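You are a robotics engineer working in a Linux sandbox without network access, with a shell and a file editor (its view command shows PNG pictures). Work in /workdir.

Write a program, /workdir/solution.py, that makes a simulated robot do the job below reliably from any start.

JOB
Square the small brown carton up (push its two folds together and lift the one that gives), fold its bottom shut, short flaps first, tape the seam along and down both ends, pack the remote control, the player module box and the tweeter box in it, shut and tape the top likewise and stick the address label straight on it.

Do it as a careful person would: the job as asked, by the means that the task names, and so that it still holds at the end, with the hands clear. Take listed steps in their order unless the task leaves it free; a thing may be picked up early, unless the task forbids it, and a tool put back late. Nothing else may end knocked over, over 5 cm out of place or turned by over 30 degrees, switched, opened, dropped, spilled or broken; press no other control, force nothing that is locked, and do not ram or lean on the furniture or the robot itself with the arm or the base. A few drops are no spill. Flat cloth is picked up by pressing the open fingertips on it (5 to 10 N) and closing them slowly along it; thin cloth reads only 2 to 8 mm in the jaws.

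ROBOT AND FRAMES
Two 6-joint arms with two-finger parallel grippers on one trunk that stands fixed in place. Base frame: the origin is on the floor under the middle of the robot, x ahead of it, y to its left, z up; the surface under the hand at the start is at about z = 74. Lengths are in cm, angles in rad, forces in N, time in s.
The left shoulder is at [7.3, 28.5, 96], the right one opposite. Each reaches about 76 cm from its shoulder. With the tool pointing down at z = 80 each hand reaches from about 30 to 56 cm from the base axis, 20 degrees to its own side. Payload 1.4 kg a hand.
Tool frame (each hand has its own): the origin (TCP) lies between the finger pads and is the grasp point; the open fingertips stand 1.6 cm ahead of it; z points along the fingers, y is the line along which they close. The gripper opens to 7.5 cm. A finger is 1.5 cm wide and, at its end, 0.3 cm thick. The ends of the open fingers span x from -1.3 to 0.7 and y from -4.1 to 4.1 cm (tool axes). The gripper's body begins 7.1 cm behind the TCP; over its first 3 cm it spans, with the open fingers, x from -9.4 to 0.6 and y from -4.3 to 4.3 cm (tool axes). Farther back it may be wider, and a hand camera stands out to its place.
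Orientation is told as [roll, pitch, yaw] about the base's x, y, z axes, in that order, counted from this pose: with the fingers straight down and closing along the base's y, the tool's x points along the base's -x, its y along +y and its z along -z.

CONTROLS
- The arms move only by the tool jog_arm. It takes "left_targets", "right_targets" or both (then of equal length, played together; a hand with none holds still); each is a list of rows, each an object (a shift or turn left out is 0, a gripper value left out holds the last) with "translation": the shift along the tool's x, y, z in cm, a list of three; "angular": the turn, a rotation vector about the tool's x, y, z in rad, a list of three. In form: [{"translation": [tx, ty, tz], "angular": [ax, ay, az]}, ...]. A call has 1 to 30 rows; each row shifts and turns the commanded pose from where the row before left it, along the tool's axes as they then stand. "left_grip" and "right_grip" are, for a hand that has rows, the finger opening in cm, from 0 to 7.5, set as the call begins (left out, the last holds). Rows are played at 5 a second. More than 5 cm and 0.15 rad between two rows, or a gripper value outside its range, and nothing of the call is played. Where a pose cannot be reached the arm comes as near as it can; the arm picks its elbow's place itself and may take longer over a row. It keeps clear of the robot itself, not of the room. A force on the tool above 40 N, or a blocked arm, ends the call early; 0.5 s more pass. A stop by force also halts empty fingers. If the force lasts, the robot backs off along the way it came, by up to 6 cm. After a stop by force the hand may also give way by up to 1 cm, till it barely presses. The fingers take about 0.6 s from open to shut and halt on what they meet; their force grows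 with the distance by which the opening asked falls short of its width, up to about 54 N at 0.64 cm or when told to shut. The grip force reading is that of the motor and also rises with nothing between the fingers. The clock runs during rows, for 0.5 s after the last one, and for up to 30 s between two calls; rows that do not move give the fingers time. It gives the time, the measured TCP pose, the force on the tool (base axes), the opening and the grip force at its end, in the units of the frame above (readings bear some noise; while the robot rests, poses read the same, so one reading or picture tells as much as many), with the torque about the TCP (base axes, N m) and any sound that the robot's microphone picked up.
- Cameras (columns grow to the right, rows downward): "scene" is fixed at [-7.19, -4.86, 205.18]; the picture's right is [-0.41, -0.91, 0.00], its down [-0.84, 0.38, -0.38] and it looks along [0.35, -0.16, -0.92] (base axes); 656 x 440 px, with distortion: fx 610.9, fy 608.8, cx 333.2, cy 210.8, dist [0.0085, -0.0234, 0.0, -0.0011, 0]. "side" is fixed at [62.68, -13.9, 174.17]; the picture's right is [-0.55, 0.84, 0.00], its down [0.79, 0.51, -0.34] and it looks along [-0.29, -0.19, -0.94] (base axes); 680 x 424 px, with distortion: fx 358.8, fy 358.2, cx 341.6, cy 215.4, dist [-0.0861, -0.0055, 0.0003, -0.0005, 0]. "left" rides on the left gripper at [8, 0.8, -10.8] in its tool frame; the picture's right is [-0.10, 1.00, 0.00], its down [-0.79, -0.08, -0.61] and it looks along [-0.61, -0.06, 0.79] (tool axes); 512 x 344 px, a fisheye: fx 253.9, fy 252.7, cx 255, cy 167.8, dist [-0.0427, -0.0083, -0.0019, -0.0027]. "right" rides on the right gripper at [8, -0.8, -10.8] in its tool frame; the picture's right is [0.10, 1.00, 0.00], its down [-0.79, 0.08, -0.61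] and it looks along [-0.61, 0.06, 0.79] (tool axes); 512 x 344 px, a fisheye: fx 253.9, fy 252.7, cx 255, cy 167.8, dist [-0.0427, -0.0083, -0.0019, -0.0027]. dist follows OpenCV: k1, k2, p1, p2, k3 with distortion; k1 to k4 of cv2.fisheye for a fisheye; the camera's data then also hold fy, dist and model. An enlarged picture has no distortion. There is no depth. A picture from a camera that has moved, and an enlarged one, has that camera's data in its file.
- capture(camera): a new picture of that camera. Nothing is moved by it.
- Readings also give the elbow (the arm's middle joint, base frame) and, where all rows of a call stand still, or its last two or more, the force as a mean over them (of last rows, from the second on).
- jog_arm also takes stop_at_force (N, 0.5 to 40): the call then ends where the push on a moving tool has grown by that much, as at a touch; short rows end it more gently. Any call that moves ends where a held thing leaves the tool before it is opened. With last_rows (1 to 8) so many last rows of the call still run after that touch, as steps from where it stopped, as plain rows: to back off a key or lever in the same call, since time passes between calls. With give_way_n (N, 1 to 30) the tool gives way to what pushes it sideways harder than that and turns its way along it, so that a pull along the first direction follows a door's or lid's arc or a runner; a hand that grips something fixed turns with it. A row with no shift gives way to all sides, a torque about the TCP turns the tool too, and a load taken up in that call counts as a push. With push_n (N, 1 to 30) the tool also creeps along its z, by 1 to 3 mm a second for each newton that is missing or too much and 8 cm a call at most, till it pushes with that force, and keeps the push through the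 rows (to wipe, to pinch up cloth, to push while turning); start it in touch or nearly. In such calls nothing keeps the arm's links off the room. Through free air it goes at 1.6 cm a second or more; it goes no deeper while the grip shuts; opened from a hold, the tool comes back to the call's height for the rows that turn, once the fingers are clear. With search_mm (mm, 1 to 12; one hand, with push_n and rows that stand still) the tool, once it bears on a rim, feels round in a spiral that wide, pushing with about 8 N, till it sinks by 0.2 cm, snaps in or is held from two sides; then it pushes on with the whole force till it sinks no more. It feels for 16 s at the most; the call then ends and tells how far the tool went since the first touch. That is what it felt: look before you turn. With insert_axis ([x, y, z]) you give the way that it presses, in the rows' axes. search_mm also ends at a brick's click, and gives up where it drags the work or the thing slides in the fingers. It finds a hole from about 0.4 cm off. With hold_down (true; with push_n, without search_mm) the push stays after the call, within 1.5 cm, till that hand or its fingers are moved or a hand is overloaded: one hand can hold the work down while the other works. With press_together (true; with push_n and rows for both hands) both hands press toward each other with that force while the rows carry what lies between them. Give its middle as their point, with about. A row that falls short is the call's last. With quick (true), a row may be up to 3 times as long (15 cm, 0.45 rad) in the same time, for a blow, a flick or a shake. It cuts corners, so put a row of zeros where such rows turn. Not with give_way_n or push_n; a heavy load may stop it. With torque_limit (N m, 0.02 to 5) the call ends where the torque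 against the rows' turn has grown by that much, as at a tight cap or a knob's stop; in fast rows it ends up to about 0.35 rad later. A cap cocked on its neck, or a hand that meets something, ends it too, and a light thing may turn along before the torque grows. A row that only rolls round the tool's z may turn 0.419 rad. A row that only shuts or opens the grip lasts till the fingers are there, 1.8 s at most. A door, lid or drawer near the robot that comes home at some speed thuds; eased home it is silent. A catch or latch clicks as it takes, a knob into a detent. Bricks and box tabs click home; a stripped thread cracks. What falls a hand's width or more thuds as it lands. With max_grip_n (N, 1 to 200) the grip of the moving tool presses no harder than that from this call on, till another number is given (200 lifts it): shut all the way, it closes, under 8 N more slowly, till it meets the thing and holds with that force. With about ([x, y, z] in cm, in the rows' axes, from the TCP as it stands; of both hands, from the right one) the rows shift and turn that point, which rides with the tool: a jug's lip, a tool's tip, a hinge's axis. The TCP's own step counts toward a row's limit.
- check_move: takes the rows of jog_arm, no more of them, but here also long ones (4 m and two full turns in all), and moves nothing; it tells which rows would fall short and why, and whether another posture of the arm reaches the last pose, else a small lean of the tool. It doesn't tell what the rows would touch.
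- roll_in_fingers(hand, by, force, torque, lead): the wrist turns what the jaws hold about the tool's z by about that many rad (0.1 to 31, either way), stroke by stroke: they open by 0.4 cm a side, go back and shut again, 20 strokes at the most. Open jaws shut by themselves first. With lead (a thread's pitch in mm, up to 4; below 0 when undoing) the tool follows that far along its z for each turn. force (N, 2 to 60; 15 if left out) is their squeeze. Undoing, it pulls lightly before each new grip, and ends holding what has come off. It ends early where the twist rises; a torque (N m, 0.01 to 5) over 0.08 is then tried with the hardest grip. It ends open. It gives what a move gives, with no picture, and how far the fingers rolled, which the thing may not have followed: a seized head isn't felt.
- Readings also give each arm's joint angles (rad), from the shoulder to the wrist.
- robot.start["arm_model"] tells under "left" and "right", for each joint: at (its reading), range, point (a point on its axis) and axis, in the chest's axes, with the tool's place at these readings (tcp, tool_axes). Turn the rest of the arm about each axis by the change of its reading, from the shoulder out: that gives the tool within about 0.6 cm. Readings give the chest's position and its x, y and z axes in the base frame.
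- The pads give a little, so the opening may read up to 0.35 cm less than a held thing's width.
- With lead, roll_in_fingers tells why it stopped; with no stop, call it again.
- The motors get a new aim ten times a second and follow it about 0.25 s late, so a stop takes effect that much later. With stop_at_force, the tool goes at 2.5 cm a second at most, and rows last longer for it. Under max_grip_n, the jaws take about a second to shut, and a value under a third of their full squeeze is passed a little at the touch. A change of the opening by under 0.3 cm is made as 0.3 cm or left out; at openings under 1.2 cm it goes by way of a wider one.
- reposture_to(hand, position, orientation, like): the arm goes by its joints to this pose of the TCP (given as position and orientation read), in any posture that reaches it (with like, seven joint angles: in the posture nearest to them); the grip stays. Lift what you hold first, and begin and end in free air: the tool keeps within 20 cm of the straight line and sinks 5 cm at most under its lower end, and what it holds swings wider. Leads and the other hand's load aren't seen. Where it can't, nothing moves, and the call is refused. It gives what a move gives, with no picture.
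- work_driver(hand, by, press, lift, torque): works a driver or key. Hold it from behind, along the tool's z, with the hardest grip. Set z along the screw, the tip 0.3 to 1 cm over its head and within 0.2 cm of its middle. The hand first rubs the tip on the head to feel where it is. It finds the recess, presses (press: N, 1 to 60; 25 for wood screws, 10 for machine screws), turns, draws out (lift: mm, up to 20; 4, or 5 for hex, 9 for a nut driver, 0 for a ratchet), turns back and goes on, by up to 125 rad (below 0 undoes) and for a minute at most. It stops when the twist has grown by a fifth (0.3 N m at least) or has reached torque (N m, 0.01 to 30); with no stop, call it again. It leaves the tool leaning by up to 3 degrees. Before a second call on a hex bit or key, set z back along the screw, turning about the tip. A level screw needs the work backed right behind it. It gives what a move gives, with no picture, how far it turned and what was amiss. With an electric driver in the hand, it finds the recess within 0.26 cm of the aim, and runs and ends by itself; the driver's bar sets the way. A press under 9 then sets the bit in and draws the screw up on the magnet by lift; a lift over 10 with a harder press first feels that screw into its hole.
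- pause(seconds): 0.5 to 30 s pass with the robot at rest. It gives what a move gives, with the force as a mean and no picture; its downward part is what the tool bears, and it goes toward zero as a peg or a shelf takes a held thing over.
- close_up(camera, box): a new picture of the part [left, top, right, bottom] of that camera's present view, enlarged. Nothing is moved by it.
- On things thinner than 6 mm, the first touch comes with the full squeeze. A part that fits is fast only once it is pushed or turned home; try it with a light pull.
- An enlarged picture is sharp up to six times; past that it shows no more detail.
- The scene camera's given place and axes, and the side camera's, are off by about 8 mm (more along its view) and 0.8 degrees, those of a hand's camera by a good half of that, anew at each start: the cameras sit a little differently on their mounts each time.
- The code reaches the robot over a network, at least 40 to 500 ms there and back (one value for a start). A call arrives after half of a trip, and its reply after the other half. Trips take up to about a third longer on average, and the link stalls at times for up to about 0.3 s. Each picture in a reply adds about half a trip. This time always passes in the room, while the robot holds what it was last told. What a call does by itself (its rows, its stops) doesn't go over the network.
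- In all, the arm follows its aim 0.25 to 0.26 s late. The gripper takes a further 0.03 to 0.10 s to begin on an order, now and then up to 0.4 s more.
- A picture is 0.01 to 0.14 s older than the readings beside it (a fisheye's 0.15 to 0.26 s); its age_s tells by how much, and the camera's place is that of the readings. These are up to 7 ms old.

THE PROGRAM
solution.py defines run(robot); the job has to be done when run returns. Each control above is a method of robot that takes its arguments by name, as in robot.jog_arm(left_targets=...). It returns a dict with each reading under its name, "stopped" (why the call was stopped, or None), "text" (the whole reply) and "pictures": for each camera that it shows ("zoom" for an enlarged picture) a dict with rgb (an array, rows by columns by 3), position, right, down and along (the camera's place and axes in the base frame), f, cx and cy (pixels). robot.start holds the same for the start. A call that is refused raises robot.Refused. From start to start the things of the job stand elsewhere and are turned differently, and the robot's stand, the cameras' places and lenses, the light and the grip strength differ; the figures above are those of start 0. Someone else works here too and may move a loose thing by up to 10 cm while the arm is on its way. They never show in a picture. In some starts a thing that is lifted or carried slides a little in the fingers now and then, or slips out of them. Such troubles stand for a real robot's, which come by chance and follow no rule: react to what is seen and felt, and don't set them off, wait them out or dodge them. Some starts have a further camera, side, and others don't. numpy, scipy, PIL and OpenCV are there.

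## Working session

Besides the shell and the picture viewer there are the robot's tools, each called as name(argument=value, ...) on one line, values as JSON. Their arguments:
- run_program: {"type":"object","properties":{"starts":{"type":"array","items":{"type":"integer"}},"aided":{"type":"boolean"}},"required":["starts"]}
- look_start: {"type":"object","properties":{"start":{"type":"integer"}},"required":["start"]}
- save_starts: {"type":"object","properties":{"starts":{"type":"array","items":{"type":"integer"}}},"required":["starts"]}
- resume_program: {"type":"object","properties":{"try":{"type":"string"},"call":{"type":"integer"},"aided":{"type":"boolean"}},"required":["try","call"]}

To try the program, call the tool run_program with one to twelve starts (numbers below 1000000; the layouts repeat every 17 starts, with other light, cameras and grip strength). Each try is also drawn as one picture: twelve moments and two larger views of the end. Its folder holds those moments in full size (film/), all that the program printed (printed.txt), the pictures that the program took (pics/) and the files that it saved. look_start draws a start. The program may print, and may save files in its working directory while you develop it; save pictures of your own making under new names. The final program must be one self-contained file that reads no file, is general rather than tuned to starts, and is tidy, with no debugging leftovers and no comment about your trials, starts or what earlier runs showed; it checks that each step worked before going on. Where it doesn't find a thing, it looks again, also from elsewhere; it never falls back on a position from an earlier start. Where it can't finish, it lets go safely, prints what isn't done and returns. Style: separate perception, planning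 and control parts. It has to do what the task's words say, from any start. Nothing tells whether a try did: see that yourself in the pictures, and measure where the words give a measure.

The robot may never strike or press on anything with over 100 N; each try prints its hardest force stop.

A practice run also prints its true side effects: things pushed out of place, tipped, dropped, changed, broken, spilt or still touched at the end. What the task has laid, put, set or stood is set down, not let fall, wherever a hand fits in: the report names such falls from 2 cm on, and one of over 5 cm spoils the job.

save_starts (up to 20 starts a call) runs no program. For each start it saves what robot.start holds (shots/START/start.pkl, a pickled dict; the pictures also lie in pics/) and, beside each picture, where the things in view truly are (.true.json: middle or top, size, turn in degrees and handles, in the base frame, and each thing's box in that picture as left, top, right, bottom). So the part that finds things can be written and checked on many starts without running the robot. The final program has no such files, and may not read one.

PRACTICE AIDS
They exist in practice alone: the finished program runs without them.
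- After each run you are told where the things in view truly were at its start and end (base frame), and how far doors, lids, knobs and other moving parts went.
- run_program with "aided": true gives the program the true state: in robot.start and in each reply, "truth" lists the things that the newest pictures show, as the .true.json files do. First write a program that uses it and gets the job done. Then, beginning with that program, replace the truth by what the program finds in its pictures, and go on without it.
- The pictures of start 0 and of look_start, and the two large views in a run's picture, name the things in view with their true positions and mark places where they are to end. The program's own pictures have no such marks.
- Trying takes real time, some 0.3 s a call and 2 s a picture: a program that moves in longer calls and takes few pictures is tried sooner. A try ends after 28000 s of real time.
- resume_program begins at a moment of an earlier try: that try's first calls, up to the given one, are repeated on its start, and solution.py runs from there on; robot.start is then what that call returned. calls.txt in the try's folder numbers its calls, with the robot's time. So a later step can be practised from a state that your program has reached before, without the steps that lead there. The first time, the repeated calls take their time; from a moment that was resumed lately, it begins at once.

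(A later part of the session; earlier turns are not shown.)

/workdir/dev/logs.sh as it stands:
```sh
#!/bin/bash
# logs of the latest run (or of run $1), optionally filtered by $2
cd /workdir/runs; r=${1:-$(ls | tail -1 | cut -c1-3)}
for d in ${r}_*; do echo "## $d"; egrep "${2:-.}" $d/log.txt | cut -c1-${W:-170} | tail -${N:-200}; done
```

run_program(starts=[2,4,13], aided=true)

```text
start 2: the program ran to its end; ended at 138 s after 117 calls; force stops 0; side effects: none; picture: runs/050_start2/film.png
truly, at the start (base frame, cm): small brown carton middle [25.4, 3.5, 74.2], turned -82.0 degrees; remote control middle [48.9, 15.4, 74.9], turned 88.0 degrees; small brown carton inside top [21.2, 2.8, 81.3], turned -82.0 degrees; player module box middle [38.6, 40.5, 75.4], turned 109.0 degrees; tweeter box middle [31.4, 21.9, 75.8], turned 38.0 degrees; address label middle [48.4, 37.5, 81.5], turned -86.0 degrees; small brown carton left wall middle [25.0, 6.4, 74.8], turned to 2.0 degrees (shut 90.0, open 0.0); small brown carton left top flap middle [32.9, 7.6, 74.8], turned to 0.0 degrees (shut 90.0, open 0.0); small brown carton front top flap middle [33.7, 4.7, 74.2], turned to 0.0 degrees (shut 90.0, open 0.0); small brown carton left bottom flap middle [17.1, 5.3, 74.8], turned to 0.0 degrees (shut 90.0, open 0.0); small brown carton front bottom flap middle [17.1, 2.2, 74.2], turned to 0.0 degrees (shut 90.0, open 0.0); small brown carton back wall middle [27.4, -10.4, 75.1], turned to 178.0 degrees (shut 90.0, open 0.0); small brown carton back top flap middle [35.7, -9.2, 75.1], turned to 0.0 degrees (shut 90.0, open 0.0); small brown carton back bottom flap middle [19.2, -11.6, 75.1], turned to 0.0 degrees (shut 90.0, open 0.0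); label feeder middle [51.7, 37.7, 77.7], turned -86.0 degrees; red tape gun middle [35.4, -36.9, 76.9], turned 6.0 degrees
truly, at the end (base frame, cm): small brown carton middle [42.9, -3.8, 85.9], turned -92.0 degrees; remote control middle [47.9, 24.0, 74.9], turned 91.0 degrees; small brown carton inside top [50.1, -4.1, 90.1], turned -92.0 degrees; player module box middle [38.6, 40.5, 75.4], turned 109.0 degrees; tweeter box middle [31.4, 21.9, 75.8], turned 38.0 degrees; address label middle [48.4, 37.5, 81.5], turned -86.0 degrees; small brown carton front bottom flap middle [43.0, -3.8, 94.3], turned to 1.0 degrees (shut 90.0, open 0.0); small brown carton left bottom flap middle [50.2, 3.9, 93.9], turned to -0.0 degrees (shut 90.0, open 0.0); small brown carton left wall middle [50.2, 3.9, 85.9], turned to 71.8 degrees (shut 90.0, open 0.0); small brown carton back bottom flap middle [56.4, -8.7, 94.3], turned to 0.1 degrees (shut 90.0, open 0.0); small brown carton right bottom flap middle [49.2, -16.4, 93.9], turned to 0.0 degrees (shut 90.0, open 0.0); small brown carton left top flap middle [50.2, 4.0, 77.9], turned to -1.4 degrees (shut 90.0, open 0.0); small brown carton front top flap middle [43.0, -3.8, 77.5], turned to 1.2 degrees (shut 90.0, open 0.0); small brown carton back wall middle [56.4, -8.7, 85.9], turned to 108.2 degrees (shut 90.0, open 0.0); small brown carton right wall middle [49.2, -16.4, 85.9], turned to 71.8 degrees (shut 90.0, open 0.0); small brown carton back top flap middle [56.4, -8.7, 77.5], turned to 0.9 degrees (shut 90.0, open 0.0)
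truly, parts that move: small brown carton left wall turns from 90 (shut) to 0 (open) degrees: 2 at the start, 2 to 135 on the way, 71.8 at the end; small brown carton left top flap turns from 90 (shut) to 0 (open) degrees: 0 at the start, -1.4 to 0.5 on the way, -1.4 at the end; small brown carton front top flap turns from 90 (shut) to 0 (open) degrees: 0 at the start, -0.1 to 5.5 on the way, 1.2 at the end; small brown carton left bottom flap turns from 90 (shut) to 0 (open) degrees: 0 at the start, 0 to 0 on the way, -0 at the end; small brown carton front bottom flap turns from 90 (shut) to 0 (open) degrees: 0 at the start, 0 to 1 on the way, 1 at the end; small brown carton back wall turns from 90 (shut) to 0 (open) degrees: 178 at the start, 45 to 178 on the way, 108.2 at the end; small brown carton back top flap turns from 90 (shut) to 0 (open) degrees: 0 at the start, 0 to 0.9 on the way, 0.9 at the end; small brown carton back bottom flap turns from 90 (shut) to 0 (open) degrees: 0 at the start, -14.6 to 0.5 on the way, 0.1 at the end

start 4: the program ran to its end; ended at 136 s after 102 calls; force stops 0; side effects: none; picture: runs/050_start4/film.png
truly, at the start (base frame, cm): small brown carton middle [39.6, -22.9, 74.2], turned -128.0 degrees; remote control middle [50.0, 3.1, 74.9], turned -156.0 degrees; small brown carton inside top [36.3, -20.4, 81.3], turned -128.0 degrees; player module box middle [59.2, 7.9, 75.4], turned -39.0 degrees; tweeter box middle [36.0, -0.9, 75.8], turned -93.0 degrees; address label middle [64.8, -4.7, 81.5], turned -103.0 degrees; small brown carton back bottom flap middle [24.5, -28.9, 75.1], turned to 0.0 degrees (shut 90.0, open 0.0); small brown carton back wall middle [31.1, -34.0, 75.1],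 turned to 178.0 degrees (shut 90.0, open 0.0); small brown carton front bottom flap middle [33.0, -17.8, 74.2], turned to 0.0 degrees (shut 90.0, open 0.0); small brown carton left bottom flap middle [35.2, -15.7, 74.8], turned to 0.0 degrees (shut 90.0, open 0.0); small brown carton left wall middle [41.5, -20.6, 74.8], turned to 2.0 degrees (shut 90.0, open 0.0); small brown carton back top flap middle [37.8, -39.1, 75.1], turned to 0.0 degrees (shut 90.0, open 0.0); small brown carton front top flap middle [46.3, -28.1, 74.2], turned to 0.0 degrees (shut 90.0, open 0.0); small brown carton left top flap middle [47.8, -25.4, 74.8], turned to 0.0 degrees (shut 90.0, open 0.0); carton leaflet middle [58.2, -46.1, 87.3], turned -136.0 degrees; red tape gun middle [9.5, -55.9, 76.9], turned -15.0 degrees
truly, at the end (base frame, cm): small brown carton middle [31.4, -14.7, 74.2], turned -110.0 degrees; remote control middle [50.0, 3.1, 74.9], turned -156.0 degrees; small brown carton inside top [27.4, -13.2, 81.3], turned -110.0 degrees; player module box middle [59.2, 7.9, 75.4], turned -39.0 degrees; tweeter box middle [36.0, -0.9, 75.8], turned -93.0 degrees; address label middle [64.8, -4.7, 81.5], turned -103.0 degrees; small brown carton back bottom flap middle [23.1, -13.0, 88.4], turned to 1.4 degrees (shut 90.0, open 0.0); small brown carton back wall middle [30.9, -15.9, 88.5], turned to 95.3 degrees (shut 90.0, open 0.0); small brown carton right bottom flap middle [20.1, -22.0, 81.3], turned to 0.6 degrees (shut 90.0, open 0.0); small brown carton right wall middle [27.6, -24.8, 81.3], turned to 84.7 degrees (shut 90.0, open 0.0); small brown carton back top flap middle [38.8, -18.8, 88.5], turned to 0.1 degrees (shut 90.0, open 0.0); small brown carton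 left wall middle [34.6, -5.7, 81.4], turned to 84.7 degrees (shut 90.0, open 0.0); small brown carton left bottom flap middle [27.2, -2.9, 81.4], turned to -0.7 degrees (shut 90.0, open 0.0); small brown carton right top flap middle [35.1, -27.6, 81.3], turned to 0.0 degrees (shut 90.0, open 0.0); small brown carton left top flap middle [42.2, -8.5, 81.4], turned to -0.0 degrees (shut 90.0, open 0.0); small brown carton front bottom flap middle [23.5, -11.8, 74.2], turned to 1.2 degrees (shut 90.0, open 0.0)
truly, parts that move: small brown carton back bottom flap turns from 90 (shut) to 0 (open) degrees: 0 at the start, -14 to 3.3 on the way, 1.4 at the end; small brown carton back wall turns from 90 (shut) to 0 (open) degrees: 178 at the start, 45 to 178 on the way, 95.3 at the end; small brown carton front bottom flap turns from 90 (shut) to 0 (open) degrees: 0 at the start, 0 to 1.2 on the way, 1.2 at the end; small brown carton left bottom flap turns from 90 (shut) to 0 (open) degrees: 0 at the start, -0.7 to 0.5 on the way, -0.7 at the end; small brown carton left wall turns from 90 (shut) to 0 (open) degrees: 2 at the start, 2 to 135 on the way, 84.7 at the end; small brown carton back top flap turns from 90 (shut) to 0 (open) degrees: 0 at the start, 0 to 0.1 on the way, 0.1 at the end; small brown carton front top flap turns from 90 (shut) to 0 (open) degrees: 0 at the start, 0 to 2.6 on the way, 2.6 at the end; small brown carton left top flap turns from 90 (shut) to 0 (open) degrees: 0 at the start, 0 to 0 on the way, -0 at the end

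start 13: the program ran to its end; ended at 182 s after 143 calls; force stops 0; side effects: none; picture: runs/050_start13/film.png
truly, at the start (base frame, cm): remote control middle [49.3, -3.3, 74.9], turned 35.0 degrees; small brown carton inside top [38.9, -20.3, 81.3], turned -116.0 degrees; player module box middle [54.9, 6.9, 75.4], turned 176.0 degrees; tweeter box middle [67.2, 10.1, 75.8], turned -76.0 degrees; address label middle [70.3, -0.8, 81.5], turned -118.0 degrees; small brown carton back bottom flap middle [29.1, -31.1, 75.1], turned to 0.0 degrees (shut 90.0, open 0.0); small brown carton back wall middle [36.6, -34.7, 75.1], turned to 178.0 degrees (shut 90.0, open 0.0); small brown carton front bottom flap middle [35.2, -18.5, 74.2], turned to 0.0 degrees (shut 90.0, open 0.0); small brown carton left bottom flap middle [36.8, -15.9, 74.8], turned to 0.0 degrees (shut 90.0, open 0.0); small brown carton left wall middle [44.0, -19.4, 74.8], turned to 2.0 degrees (shut 90.0, open 0.0); small brown carton back top flap middle [44.2, -38.4, 75.1], turned to 0.0 degrees (shut 90.0, open 0.0); small brown carton front top flap middle [50.3, -25.8, 74.2], turned to 0.0 degrees (shut 90.0, open 0.0); small brown carton left top flap middle [51.2, -22.9, 74.8], turned to 0.0 degrees (shut 90.0, open 0.0); red tape gun middle [17.7, -51.4, 76.9], turned -17.0 degrees; carton leaflet middle [52.1, -55.2, 87.3], turned -125.0 degrees
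truly, at the end (base frame, cm): small brown carton middle [42.9, -13.8, 85.9], turned -95.0 degrees; remote control middle [65.4, -24.1, 74.9], turned -63.0 degrees; small brown carton inside top [50.0, -14.4, 90.1], turned -95.0 degrees; player module box middle [54.9, 6.9, 75.4], turned 176.0 degrees; tweeter box middle [67.2, 10.1, 75.8], turned -76.0 degrees; address label middle [70.3, -0.8, 81.5], turned -118.0 degrees; small brown carton left bottom flap middle [50.5, -6.4, 93.9], turned to -0.0 degrees (shut 90.0, open 0.0); small brown carton front bottom flap middle [42.9, -13.8, 94.3], turned to 0.2 degrees (shut 90.0, open 0.0); small brown carton left wall middle [50.5, -6.4, 85.9], turned to 71.9 degrees (shut 90.0, open 0.0); small brown carton back bottom flap middle [56.2, -19.3, 94.3], turned to -1.3 degrees (shut 90.0, open 0.0); small brown carton right bottom flap middle [48.6, -26.7, 93.9], turned to 0.0 degrees (shut 90.0, open 0.0); small brown carton left top flap middle [50.5, -6.3, 77.9], turned to -1.0 degrees (shut 90.0, open 0.0); small brown carton front top flap middle [43.0, -13.8, 77.5], turned to 1.1 degrees (shut 90.0, open 0.0); small brown carton back wall middle [56.2, -19.3, 85.9], turned to 108.1 degrees (shut 90.0, open 0.0); small brown carton right wall middle [48.6, -26.7, 85.9], turned to 71.9 degrees (shut 90.0, open 0.0); small brown carton back top flap middle [56.1, -19.3, 77.5], turned to 0.9 degrees (shut 90.0, open 0.0)
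truly, parts that move: small brown carton back bottom flap turns from 90 (shut) to 0 (open) degrees: 0 at the start, -16.1 to 0 on the way, -1.3 at the end; small brown carton back wall turns from 90 (shut) to 0 (open) degrees: 178 at the start, 45 to 178 on the way, 108.1 at the end; small brown carton front bottom flap turns from 90 (shut) to 0 (open) degrees: 0 at the start, 0 to 0.2 on the way, 0.2 at the end; small brown carton left bottom flap turns from 90 (shut) to 0 (open) degrees: 0 at the start, 0 to 0 on the way, -0 at the end; small brown carton left wall turns from 90 (shut) to 0 (open) degrees: 2 at the start, 2 to 135 on the way, 71.9 at the end; small brown carton back top flap turns from 90 (shut) to 0 (open) degrees: 0 at the start, 0 to 0.9 on the way, 0.9 at the end; small brown carton front top flap turns from 90 (shut) to 0 (open) degrees: 0 at the start, 0 to 8.5 on the way, 1.1 at the end; small brown carton left top flap turns from 90 (shut) to 0 (open) degrees: 0 at the start, -1 to 0.3 on the way, -1 at the end
```

```bash
cd /workdir && dev/logs.sh
```

```text
## 050_start13
0 == survey t=0 cpu=1
27 == room t=37 cpu=7
89 == square t=104 cpu=16
96 pinch [40.2 -17.8 1.3] y-95 r0 Rw7 l [-0.4 -0.9 -0.4] r [0.9 0.8 -0.5]
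97 squeeze [40.1 -17.8 1.3] y-95 r0 Rw8 l [-0.7 -0.9 -0.6] r [1.2 0.9 -0.6]
103 fit leriscsi 0.30 [0.3 -0.8 1.2] sh2
112 bend [41.2 -5.2 5.3] y-94 r0 Rw135 l [-0.1 -0.1 -0.2] r [-0.3 -0 1.1]
117 fit leriscsi 0.14 [0.5 -4.7 -1.5] sh41
117 == stand t=144 cpu=18
124 reach [40.5 -11.7 7.4] y-93 r0 Rw87 l [-0.1 0 0.1]
125 grip [40.6 -11.9 7.4] y-93 r1 Kb-16 Rw84 l [0.6 0.4 1.8]
126 swing [40.2 -16.6 13.2] y-95 r64 Ft8 Rw65 l [1.2 1.3 4.1]
127 grip [40 -16.6 13.2] y-95 r62 Ft7 Rw65 l [0.9 0.9 2.5]
128 settle [43.4 -16.6 13.2] y-95 r74 Rw67 l [0.1 0.2 0.7]
129 leave [43.6 -16.2 13.3] y-95 r74 Rw71 l [-0.1 0.1 -0.3]
133 fit leriscsi 0.19 [-2.5 -2.1 -0.4] sh87
133 fit leriscsi 0.15 [0.8 0.3 -0.3] sh83
133 fit leriscsi 0.19 [-2.5 -2 -0.2] sh87
133 fit leriscsi 0.15 [0.9 -0.6 -0.1] sh82
138 fit leriscsi 0.38 [-0 -1.1 1.8] sh85
138 fit leriscsi 0.16 [-3.2 -0 -5.2] sh87
143 FAIL Trouble the carton is not as expected stand_up:2151 judge:2014
143 == fail t=180 cpu=21
## 050_start2
0 == survey t=0 cpu=1
27 == room t=32 cpu=7
64 == square t=72 cpu=15
71 pinch [36.8 -1.8 1.4] y-121 r0 Rw8 l [-0.4 0.3 -0.3] r [0.8 -0.3 -0.5]
72 squeeze [36.8 -1.7 1.5] y-120 r0 Rw9 l [-0.7 0.3 -0.4] r [1.1 -0.4 -0.6]
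78 fit leriscsi 0.23 [-0.4 -1 0.2] sh2
87 bend [43.5 10.1 5.3] y-121 r0 Rw135 l [-0.1 0.1 -0.2] r [-0.6 -0 1]
92 fit leriscsi 0.16 [-2.6 -4.9 -0.3] sh32
92 == stand t=109 cpu=17
98 reach [39.9 4.2 7.4] y-120 r0 Rw87 l [0 0 -0.2]
99 grip [40.1 3.9 7.5] y-121 r1 Kb-15 Rw84 l [0.1 0.9 1.5]
100 swing [40.6 -8.5 12.8] y-92 r68 Ft6 Rw47 l [0.4 1.4 2.8]
101 grip [40.3 -8 13.2] y-92 r64 Ft4 Rw54 l [0.3 0.9 1.9]
102 settle [43.8 -7.5 13] y-93 r77 Ft3 Rw59 l [-0.2 0.3 0.1]
103 leave [44.1 -6.4 13.2] y-92 r75 Rw69 l [-0.2 0.2 -0.5]
107 fit leriscsi 0.10 [-2.6 -1.2 0.1] sh87
107 fit leriscsi 0.05 [-3.7 10.3 -31] sh90
107 fit leriscsi 0.12 [-2.5 -0.2 0.3] sh87
107 fit leriscsi 0.05 [-2.5 4.4 -17.1] sh93
112 fit leriscsi 0.35 [0 -0.4 0] sh85
112 fit leriscsi 0.08 [-4.8 6.3 -47.7] sh86
117 FAIL Trouble the carton is not as expected stand_up:2151 judge:2014
117 == fail t=137 cpu=20
## 050_start4
0 == survey t=0 cpu=1
27 == room t=40 cpu=7
48 == square t=64 cpu=13
55 pinch [35.8 -26.5 1] y-127 r0 Rw6 l [-0.7 0 -0.1] r [0.7 0.5 -0.8]
56 squeeze [35.9 -26.5 1.2] y-127 r0 Rw6 l [-1 0.3 -0.1] r [0.9 0.4 -0.7]
62 fit leriscsi 0.24 [-0.7 -0.4 -0.9] sh2
71 bend [43.8 -16.1 5.3] y-128 r0 Rw135 l [0.2 0.1 -0.1] r [-0.7 -0.2 1]
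76 fit leriscsi 0.18 [-3.3 -4.2 0.7] sh35
76 == stand t=102 cpu=15
83 reach [39.8 -21.1 7.4] y-128 r0 Rw87 l [-0.2 0 -0]
84 grip [40 -21.3 7.5] y-129 r2 Kb-14 Rw84 l [-0 0.7 1.8]
85 swing [39.5 -22.6 13.8] y-97 r57 Kb-5 Rw75 l [0.1 2 5.2]
86 grip [39.3 -22.9 13.2] y-100 r58 Kb3 Rw75 l [-0 1.5 3.3]
87 settle [42.8 -23.1 13.4] y-100 r70 Kb3 Rw79 l [-0.1 0.8 1.9]
88 leave [42.6 -22.4 13.7] y-101 r68 Ft3 Rw83 l [-0.3 0.2 -0.1]
92 fit leriscsi 0.20 [-3.5 1.3 0.5] sh86
92 fit leriscsi 0.19 [-3.3 1.3 -10.7] sh87
92 fit leriscsi 0.19 [-3.5 1.3 0.5] sh86
92 fit leriscsi 0.21 [-2.7 1.3 -8] sh87
97 fit leriscsi 0.15 [3.3 -0.8 -4.2] sh88
97 fit leriscsi 0.27 [6.6 -2.4 -0] sh84
102 FAIL Trouble the carton is not as expected stand_up:2151 judge:2014
102 == fail t=135 cpu=18
```

```bash
cd /workdir && ls && wc -l src/*.py dev/*.py
```

```text
dev
pics
runs
shots
solution.py
src
start0
tmp
   163 src/a_geometry.py
   285 src/b_models.py
   154 src/c1_pictures.py
    98 src/c2_search.py
   191 src/c3_fit.py
    66 src/c4_eyes.py
   107 src/c5_things.py
   168 src/d1_planning.py
   347 src/d2_plans.py
   119 src/d3_places.py
   155 src/e_control.py
   161 src/f_work.py
   180 src/g_job.py
   197 dev/arm.py
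    27 dev/body.py
     3 dev/build.py
    85 dev/data.py
    41 dev/dcal.py
    29 dev/dry.py
     7 dev/ed.py
    27 dev/evalfit.py
    37 dev/fake.py
   100 dev/geo.py
   112 dev/harness.py
    12 dev/hist.py
     9 dev/showfit.py
  2194 dev/sol.py
  5074 total
```

```bash
cd /workdir && cat src/a_geometry.py src/b_models.py
```

```text
"""Square up, fold, tape, pack and label the small brown carton with two arms.

Lengths are in cm, angles in rad, forces in N. A pose is a 4x4 matrix, and most
functions take whole stacks of them. The parts of the program are

    geometry and models   shapes and sizes of the robot and of the things
    perception            finds the things in pictures and calibrates the arms
    planning              chooses places, hand postures and ways between them
    control               drives the soft arms along planned ways
    the job               the steps in their order, each with its check
"""
import time
from dataclasses import dataclass, field, replace
from functools import partial
from itertools import permutations, product

import cv2
import numpy as np
from scipy import ndimage
from scipy.linalg import block_diag
from scipy.sparse.csgraph import dijkstra
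from scipy.spatial.transform import Rotation

# =============================================================================
# Geometry
# =============================================================================

X, Y, Z = np.eye(3)
QUARTER = np.pi / 2


def vec(x=0., y=0., z=0.):
    return np.stack(np.broadcast_arrays(x, y, z), -1).astype(float)


def norm(v):
    return np.sqrt(np.einsum('...i,...i', v, v))


def unit(v):
    return v / (norm(v)[..., None] + 1e-12)


def wrap(angle, period=2 * np.pi):
    return (angle + period / 2) % period - period / 2


def at(point):
    """The unturned pose at a point."""
    point = np.asarray(point, float)
    pose = np.zeros(point.shape[:-1] + (4, 4)) + np.eye(4)
    pose[..., :3, 3] = point
    return pose


def shift(x=0., y=0., z=0.):
    return at(vec(x, y, z))


def turn(axis, angle):
    """A rotation about one unit axis."""
    x, y, z = axis
    cross = np.array([[0, -z, y, 0], [z, 0, -x, 0], [-y, x, 0, 0], [0, 0, 0, 0]])
    angle = np.asarray(angle, float)[..., None, None]
    return np.eye(4) + np.sin(angle) * cross + (1 - np.cos(angle)) * (cross @ cross)


def twist(six):
    """The pose for a shift followed by a rotation vector."""
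    return at(six[:3]) @ turn(unit(six[3:]), norm(six[3:]))


def rotation_vector(pose):
    return Rotation.from_matrix(pose[..., :3, :3]).as_rotvec()


def origin(pose):
    return pose[..., :3, 3]


def heading(pose):
    return np.arctan2(pose[..., 1, 0], pose[..., 0, 0])


def rotate(pose, vector):
    return np.einsum('...ij,...j->...i', pose[..., :3, :3], vector)


def apply(pose, point):
    return rotate(pose, point) + origin(pose)


def inverse(pose):
    result = at(-np.einsum('...ji,...j->...i', pose[..., :3, :3], origin(pose)))
    result[..., :3, :3] = np.swapaxes(pose[..., :3, :3], -1, -2)
    return result


def attitude(pose):
    """The rotation of a pose alone."""
    return at(-origin(pose)) @ pose


def blend(first, last, share):
    """Poses on the straight way between two."""
    share = np.asarray(share, float)
    spin = rotation_vector(inverse(first) @ last)
    return at(share[..., None] * (origin(last) - origin(first))) @ first @ turn(unit(spin), share * norm(spin))


def distance(first, last):
    """How far apart and how much turned two poses are."""
    step = inverse(first) @ last
    return norm(origin(step)), np.arccos(np.clip(np.einsum('...ii', step) / 2 - 1, -1, 1))


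def grid(*ranges):
    """All combinations of the values, as one column for each range."""
    return [column.ravel() for column in np.meshgrid(*ranges, indexing='ij')]


def span(low, high, step):
    return np.linspace(low, high, int(round(abs(high - low) / step)) + 1)


class Boxes:
    """A set of cuboids, given by the poses of their middles and their sizes."""

    def __init__(self, poses=(), sizes=()):
        self.poses = np.reshape(poses, (-1, 4, 4))
        self.sizes = np.reshape(sizes, (-1, 3)).astype(float)

    def __add__(self, other):
        return Boxes(np.concatenate([self.poses, other.poses]), np.concatenate([self.sizes, other.sizes]))

    def without(self, *numbers):
        return Boxes(np.delete(self.poses, numbers, 0), np.delete(self.sizes, numbers, 0))

    def rim_points(self):
        """Points along the upper and lower edges of the boxes."""
        steps = vec(*grid(span(-.5, .5, .25), span(-.5, .5, .5), [-.5, .5]))
        return apply(self.poses[:, None], self.sizes[:, None] * steps).reshape(-1, 3)

    def gap(self, points):
        """The distance of points from the nearest box, negative inside it."""
        flat = np.ascontiguousarray(np.reshape(points, (-1, 3)).T, np.float32)
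        nearest = np.full(flat.shape[1], 99, np.float32)
        for back, size in zip(np.float32(inverse(self.poses)), np.float32(self.sizes)):
            beyond = np.abs(back[:3, :3] @ flat + back[:3, 3:]) - size[:, None] / 2
            gap = np.sqrt((np.maximum(beyond, 0) ** 2).sum(0)) + np.minimum(beyond.max(0), 0)
            nearest = np.minimum(nearest, gap)
        return nearest.reshape(np.shape(points)[:-1])

    def hide(self, eye, points):
        """Which points lie behind a box, seen from the eye."""
        hidden = np.zeros(len(points), bool)
        for back, size in zip(inverse(self.poses), self.sizes):
            start = apply(back, eye)
            way = back[:3, :3] @ (points - eye).T + 1e-9
            near, far = (-size / 2 - start)[:, None] / way, (size / 2 - start)[:, None] / way
            enter, leave = np.minimum(near, far).max(0), np.maximum(near, far).min(0)
            hidden |= (enter < leave) & (enter < 1) & (leave > 0)
        return hidden


# =============================================================================
# Model of the robot
# =============================================================================

LEFT, RIGHT = HANDS = 'left', 'right'
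SIDE = {LEFT: -1, RIGHT: 1}
OTHER = {LEFT: RIGHT, RIGHT: LEFT}
SHOULDER = {LEFT: vec(6, 30, 96), RIGHT: vec(6, -30, 96)}
TABLE_Z = 74.

# The joints: swing, shoulder, elbow, wrist pitch, wrist yaw, roll.
JOINT_LOW = np.array([-2.583, -1.536, .035, -1.536, -1.536, -2.059])
JOINT_HIGH = np.array([2.583, 2.059, 3.054, 1.536, 1.536, 2.059])
CM_PER_RAD = 12.
JOINT_AXES = np.array([Z, Y, Y, Y, X, Z])
JOINT_STIFFNESS = np.array([8000., 8000, 8000, 1000, 1000, 1000])
# The links bend too, unseen by the motors, by this share of what the joints give.
FLEX = .18
HAND_WEIGHT, HAND_BALANCE = 6.5, vec(-3, 0, -9)
LINKS = at([[0, 0, 0], [2, 0, 0], [0, 0, 26.4], [-6, 0, 24.5], [0, 0, 7.4], [0, 0, 3.55], [4.4, 0, 13.08]])

WIDE_OPEN = 7.5
TIP = vec(-.3, 0, 1.6)
TIP_HALF = vec(.8, .3, 0)

# Balls (x, y, z, radius) that cover the arm, each in the frame of its link.
FINGER_BALLS = np.array([[-.3, .2, 1.1, .6], [-.8, .4, -.5, 1], [-.3, .6, -2.4, 1], [-2.6, .6, -2.3, 1.1],
                         [-.5, 1.2, -4.9, 1.3], [-3, 1.2, -4.7, 1.4], [-5.6, 1.2, -5.4, 1.4], [-8.1, 1.2, -6.3, 1.3]])
GRIPPER_BALLS = np.array([[x, y, -8, 1.7] for x in (-7.7, -4.4, -1) for y in (-2.9, 0, 2.9)]
                         + [[-4.4, 0, -11.8, 3.2], [-7.8, 0, -11, 1.9], [-4.4, 0, -16.6, 3.5],
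                            [2, 0, -12.4, .9], [5, 0, -12.4, .9], [8.4, 0, -12, 1.9]])
LINK_BALLS = {4: np.array([[-4.5, 0, 0, 3.4]]),
              3: np.array([[0, 0, 0, 5.]]),
              2: np.array([[-6, 0, z, 3.7] for z in (18, 13, 8, 3)] + [[-2, 0, 0, 6.5]]),
              1: np.array([[0, 0, z, 4.] for z in (19, 13, 7)])}
HAND_BALLS = 2 * len(FINGER_BALLS) + len(GRIPPER_BALLS) + 2
UPPER_ARM = slice(HAND_BALLS + 5, HAND_BALLS + 8)

TRUNK = Boxes(at([[4.1, 0, 82.5], [6, 30, 92.5], [6, -30, 92.5], [-6, 0, 125]]),
              [[24.4, 86.8, 6.4], [10, 9, 15], [10, 9, 15], [9, 10, 80]])
TABLE = Boxes(shift(40, 0, TABLE_Z - 10), [300, 300, 20])


def bearing(hand, point):
    """The direction of a point from a shoulder."""
    return np.arctan2(*(point - SHOULDER[hand])[1::-1])


def link_poses(hand, joints):
    """The poses of the six links and of the tool."""
    poses = [at(SHOULDER[hand])]
    for index, axis in enumerate(JOINT_AXES):
        poses.append(poses[-1] @ LINKS[index] @ turn(axis, joints[..., index]))
    return poses[1:] + [poses[-1] @ LINKS[6]]


def tool_pose(hand, joints):
    return link_poses(hand, joints)[6]


def solve_joints(hand, pose):
    """The joint angles for a tool pose, and how far it is within the arm's span."""
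    upper, fore, crook = 26.4, np.hypot(6, 24.5), np.arctan2(6, 24.5)
    wrist = apply(pose, vec(-4.4, 0, -16.63)) - SHOULDER[hand]
    swing = np.arctan2(wrist[..., 1], wrist[..., 0])
    axes = turn(Z, -swing) @ pose
    pitch = wrap(np.arctan2(axes[..., 0, 2], axes[..., 2, 2]) - 2.35) + 2.35
    out = norm(wrist[..., :2]) - 2 - 7.4 * np.sin(pitch)
    rise = wrist[..., 2] - 7.4 * np.cos(pitch)
    length = np.hypot(out, rise)
    bend = np.arccos(np.clip((length ** 2 - upper ** 2 - fore ** 2) / (2 * upper * fore), -1, 1))
    shoulder = np.arctan2(out, rise) - np.arctan2(fore * np.sin(bend), upper + fore * np.cos(bend))
    joints = np.stack([swing, shoulder, bend + crook, pitch - shoulder - bend - crook,
                       -np.arcsin(np.clip(axes[..., 1, 2], -1, 1)), np.arctan2(axes[..., 1, 0], axes[..., 1, 1])], -1)
    return joints, np.minimum(upper + fore - length, norm(wrist[..., :2]) - 6)


def wrench_at(pose, point, force):
    """The force and the torque (N cm) about the TCP for a force at a point of the tool."""
    torque = np.cross(rotate(pose, point), force)
    return np.concatenate([np.broadcast_to(force, torque.shape), torque], -1)


def deflection(hand, joints, wrench):
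    """How far the joints give when the tool exerts a wrench."""
    poses = np.stack(link_poses(hand, joints), -3)
    force, torque = wrench[..., None, :3], wrench[..., None, 3:]
    moments = np.cross(origin(poses[..., 6:, :, :]) - origin(poses[..., :6, :, :]), force) + torque
    return (rotate(poses[..., :6, :, :], JOINT_AXES) * moments).sum(-1) / JOINT_STIFFNESS


def place_balls(pose, balls):
    centres = balls[..., :3] @ np.swapaxes(pose[..., :3, :3], -1, -2) + origin(pose)[..., None, :]
    return np.concatenate([centres, np.broadcast_to(balls[..., 3:], centres.shape[:-1] + (1,))], -1)


class Arm:
    """An arm as it truly is. Joint angles are those that its motors read.

    Its errors are six joint offsets, its sag, and the shift and tilt of its foot.
    """
    # The readings are zeroed so that, in this posture, the joint offsets do not displace the TCP.
    ZEROED = np.array([0, .3, 1.9, np.pi - 2.2, 0, 0])

    def __init__(self, hand, errors):
        self.hand, self.errors = hand, errors
        read, true = origin(tool_pose(hand, np.array([self.ZEROED, self.ZEROED + self._offsets(self.ZEROED)])))
        self.foot = at(read) @ twist(np.r_[errors[7:12], 0]) @ at(-true)

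    def _offsets(self, joints):
        weight = wrench_at(tool_pose(self.hand, joints), HAND_BALANCE, -HAND_WEIGHT * Z)
        return self.errors[:6] + (1 + self.errors[6]) * FLEX * deflection(self.hand, joints, weight)

    def pose(self, joints):
        return self.foot @ tool_pose(self.hand, joints + self._offsets(joints))

    def solve(self, pose):
        """The joint angles for a tool pose, and the least room to a limit (negative: out of reach)."""
        joints, room = solve_joints(self.hand, inverse(self.foot) @ pose)
        joints = joints - self._offsets(joints)
        return joints, np.minimum(room, CM_PER_RAD * np.minimum(joints - JOINT_LOW, JOINT_HIGH - joints).min(-1))

    def balls(self, joints, opening, load=None):
        """Balls that cover the arm, from the fingertips to the upper arm, and then those of its load."""
        poses = link_poses(self.hand, joints + self._offsets(joints))
        finger = FINGER_BALLS + [0, opening / 2, 0, 0]
        fingers = np.stack([finger, finger * [1, -1, 1, 1]], 1).reshape(-1, 4)
        parts = [(6, fingers), (6, GRIPPER_BALLS), *LINK_BALLS.items()] + ([] if load is None else [(6, load)])
        return np.concatenate([place_balls(self.foot @ poses[link], balls) for link, balls in parts], -2)


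def ball_gaps(some, others):
    """For each of some balls, the distance to the nearest of the others."""
    a, b = np.float32(some[..., :3] - vec(30, 0, 90)), np.float32(others[..., :3] - vec(30, 0, 90))
    square = (a * a).sum(-1)[..., None] + (b * b).sum(-1)[..., None, :] - 2 * a @ np.swapaxes(b, -1, -2)
    return (np.sqrt(np.abs(square)) - np.float32(others[..., None, :, 3])).min(-1) - some[..., 3]


def posture(yaw=0., tilt=0., lean=0.):
    """Fingers down with the gripper's body toward yaw, then tilted that way and leant to its left."""
    return turn(Z, yaw) @ turn(Y, -np.asarray(tilt)) @ turn(X, lean) @ turn(Y, np.pi)


def tip_at(point, postures, tool_point=TIP):
    """Tool poses that put a point of the tool on a point."""
    return at(point) @ postures @ at(-tool_point)


def touch(point, normal, postures, tool_point=TIP):
    """Tool poses in which a fingertip just touches a surface with this outward normal."""
    lead = np.abs(rotate(inverse(postures), normal)) @ TIP_HALF
    return tip_at(point + lead[..., None] * normal, postures, tool_point)


# =============================================================================
# Models of the things
# =============================================================================

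LENGTH, WIDTH, FLAP, CARD = 20., 14., 7., .36
LONG_HINGE, SHORT_HINGE = 4.82, 4.44
LID = LONG_HINGE + CARD / 2
NEAR, RIGHT_END, FAR, LEFT_END = range(4)
END = {LEFT: LEFT_END, RIGHT: RIGHT_END}
FLAT = .035


@dataclass(frozen=True)
class Carton:
    """A tube of four walls with four flaps at either mouth.

    Its x runs to the right end wall. Upright, its first four flaps are the upper
    ones; lying, they are the near ones. A flap's angle is 0 in line with its wall.
    """
    x: float
    y: float
    yaw: float
    upright: bool = False
    shear: float = QUARTER
    flaps: tuple = (0.,) * 8

    @property
    def height(self):
        """The height of the tube's middle above the table."""
        if self.upright:
            return max(LID, LONG_HINGE + FLAP * np.cos(min(self.flaps[4::2])))
        return CARD + WIDTH / 2 * np.sin(self.shear)

    @property
    def foot(self):
        return shift(self.x, self.y, TABLE_Z) @ turn(Z, self.yaw)

    @property
    def middle(self):
        return self.foot @ shift(z=self.height)

    @property
    def top(self):
        return self.middle @ shift(z=LID)

    def walls(self):
        """The middles of the walls: x along the wall, y inward, z toward the first mouth."""
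        along, across = X * LENGTH / 2, rotate(turn(Z, self.shear), X * WIDTH / 2)
        tube = self.middle @ turn(X, 0 if self.upright else QUARTER)
        return (tube @ at([-across, along, across, -along]) @ turn(Z, [0, self.shear, np.pi, np.pi + self.shear])
                @ shift(y=-CARD / 2))

    def hinges(self):
        """The middles of the eight hinges: y inward, z along the unfolded flap."""
        walls, up = self.walls(), shift(z=[LONG_HINGE, SHORT_HINGE] * 2)
        return np.concatenate([walls @ up, walls @ turn(Y, np.pi) @ up])

    def boxes(self):
        flaps = self.hinges() @ turn(X, -np.array(self.flaps)) @ shift(z=FLAP / 2)
        return Boxes(np.concatenate([self.walls(), flaps]),
                     [[LENGTH, CARD, 2 * LONG_HINGE], [WIDTH, CARD, 2 * SHORT_HINGE]] * 2
                     + [[LENGTH - .3, CARD, FLAP], [WIDTH - .5, CARD, FLAP]] * 4)

    def placed(self, foot):
        return replace(self, x=foot[0, 3], y=foot[1, 3], yaw=heading(foot))

    def rolled(self):
        """The carton after a quarter turn that brings its near side up."""
        order = (6, 5, 4, 7, 2, 1, 0, 3) if self.upright else range(8)
        return replace(self, upright=not self.upright, flaps=tuple(self.flaps[index] for index in order))

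    def folded(self, angles):
        """The same carton with some flaps at other angles."""
        return replace(self, flaps=tuple(angles.get(index, angle) for index, angle in enumerate(self.flaps)))


# The tape gun's x runs from its handle to its roller, its z out of the red hub.
GUN_LYING = shift(z=2.9)
ROLLER, ROLLER_RADIUS = vec(14.15, -5.05), 1.2
HUB, HUB_RADIUS = vec(3.7, .82, 2.25), 3.6
HANDLE_Y, HANDLE_WIDTH = -1.95, 2.2
GUN_WEIGHT, GUN_BALANCE = 4.3, vec(1.5, -.3)
GUN_BALLS = np.array([[*ROLLER[:2], z, 1.3] for z in (-1.8, 0, 1.8)] + [[11, -2.8, 0, 2.]]
                     + [[HUB[0] + 2.7 * np.cos(a), HUB[1] + 2.7 * np.sin(a), 0, 3.] for a in np.arange(8) * np.pi / 4]
                     + [[x, HANDLE_Y, 0, 1.7] for x in (-14, -11.5, -9, -6.5, -4)])

# The things to pack: their sizes, with the jaws closing along y, and their colours.
GOODS = {'remote control': (vec(12.5, 4.2, 1.9), 'grey'),
         'player module box': (vec(10.5, 4.2, 2.8), 'green'),
         'tweeter box': (vec(5.6, 5.2, 3.6), 'blue')}


def symmetries(name):
    """The turns after which a thing can be held just as well."""
    length, width, _ = GOODS[name][0]
    return np.arange(0, 4, 1 if length < width + 1 else 2) * QUARTER


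# The label's x runs from its free end onto the feeder.
LABEL, LABEL_Z = vec(10, 6.2, .04), 7.5
FEEDER, FEEDER_AHEAD = vec(11.8, 12, 7.45), 3.25

# The leaflet leans back, toward its y, from its lower edge.
LEAFLET, LEAFLET_LEAN = vec(42, .4, 29), .43


def standing(foot, size):
    """A box that stands on a pose."""
    return Boxes(foot @ shift(z=size[2] / 2), size)


def on_table(x, y, yaw):
    return shift(x, y, TABLE_Z) @ turn(Z, yaw)


def planar(pose):
    return pose[0, 3], pose[1, 3], heading(pose)


def bulk(name, foot):
    """The room that a thing takes up on the table."""
    if name == 'leaflet':
        sides = foot @ shift(y=[0, 19.3]) @ turn(X, [-LEAFLET_LEAN, .27])
        return Boxes(sides @ shift(z=LEAFLET[2] / 2), [LEAFLET + 2] * 2)
    if name == 'label':
        return standing(foot @ shift(FEEDER_AHEAD), FEEDER) + standing(foot @ shift(z=LABEL_Z), LABEL)
    if name == 'tape gun':
        return standing(foot @ shift(6.6), vec(17.5, 12.5, 5.8)) + standing(foot @ shift(-8, HANDLE_Y), vec(15, 2.4, 4.5))
    return standing(foot, GOODS[name][0])
```

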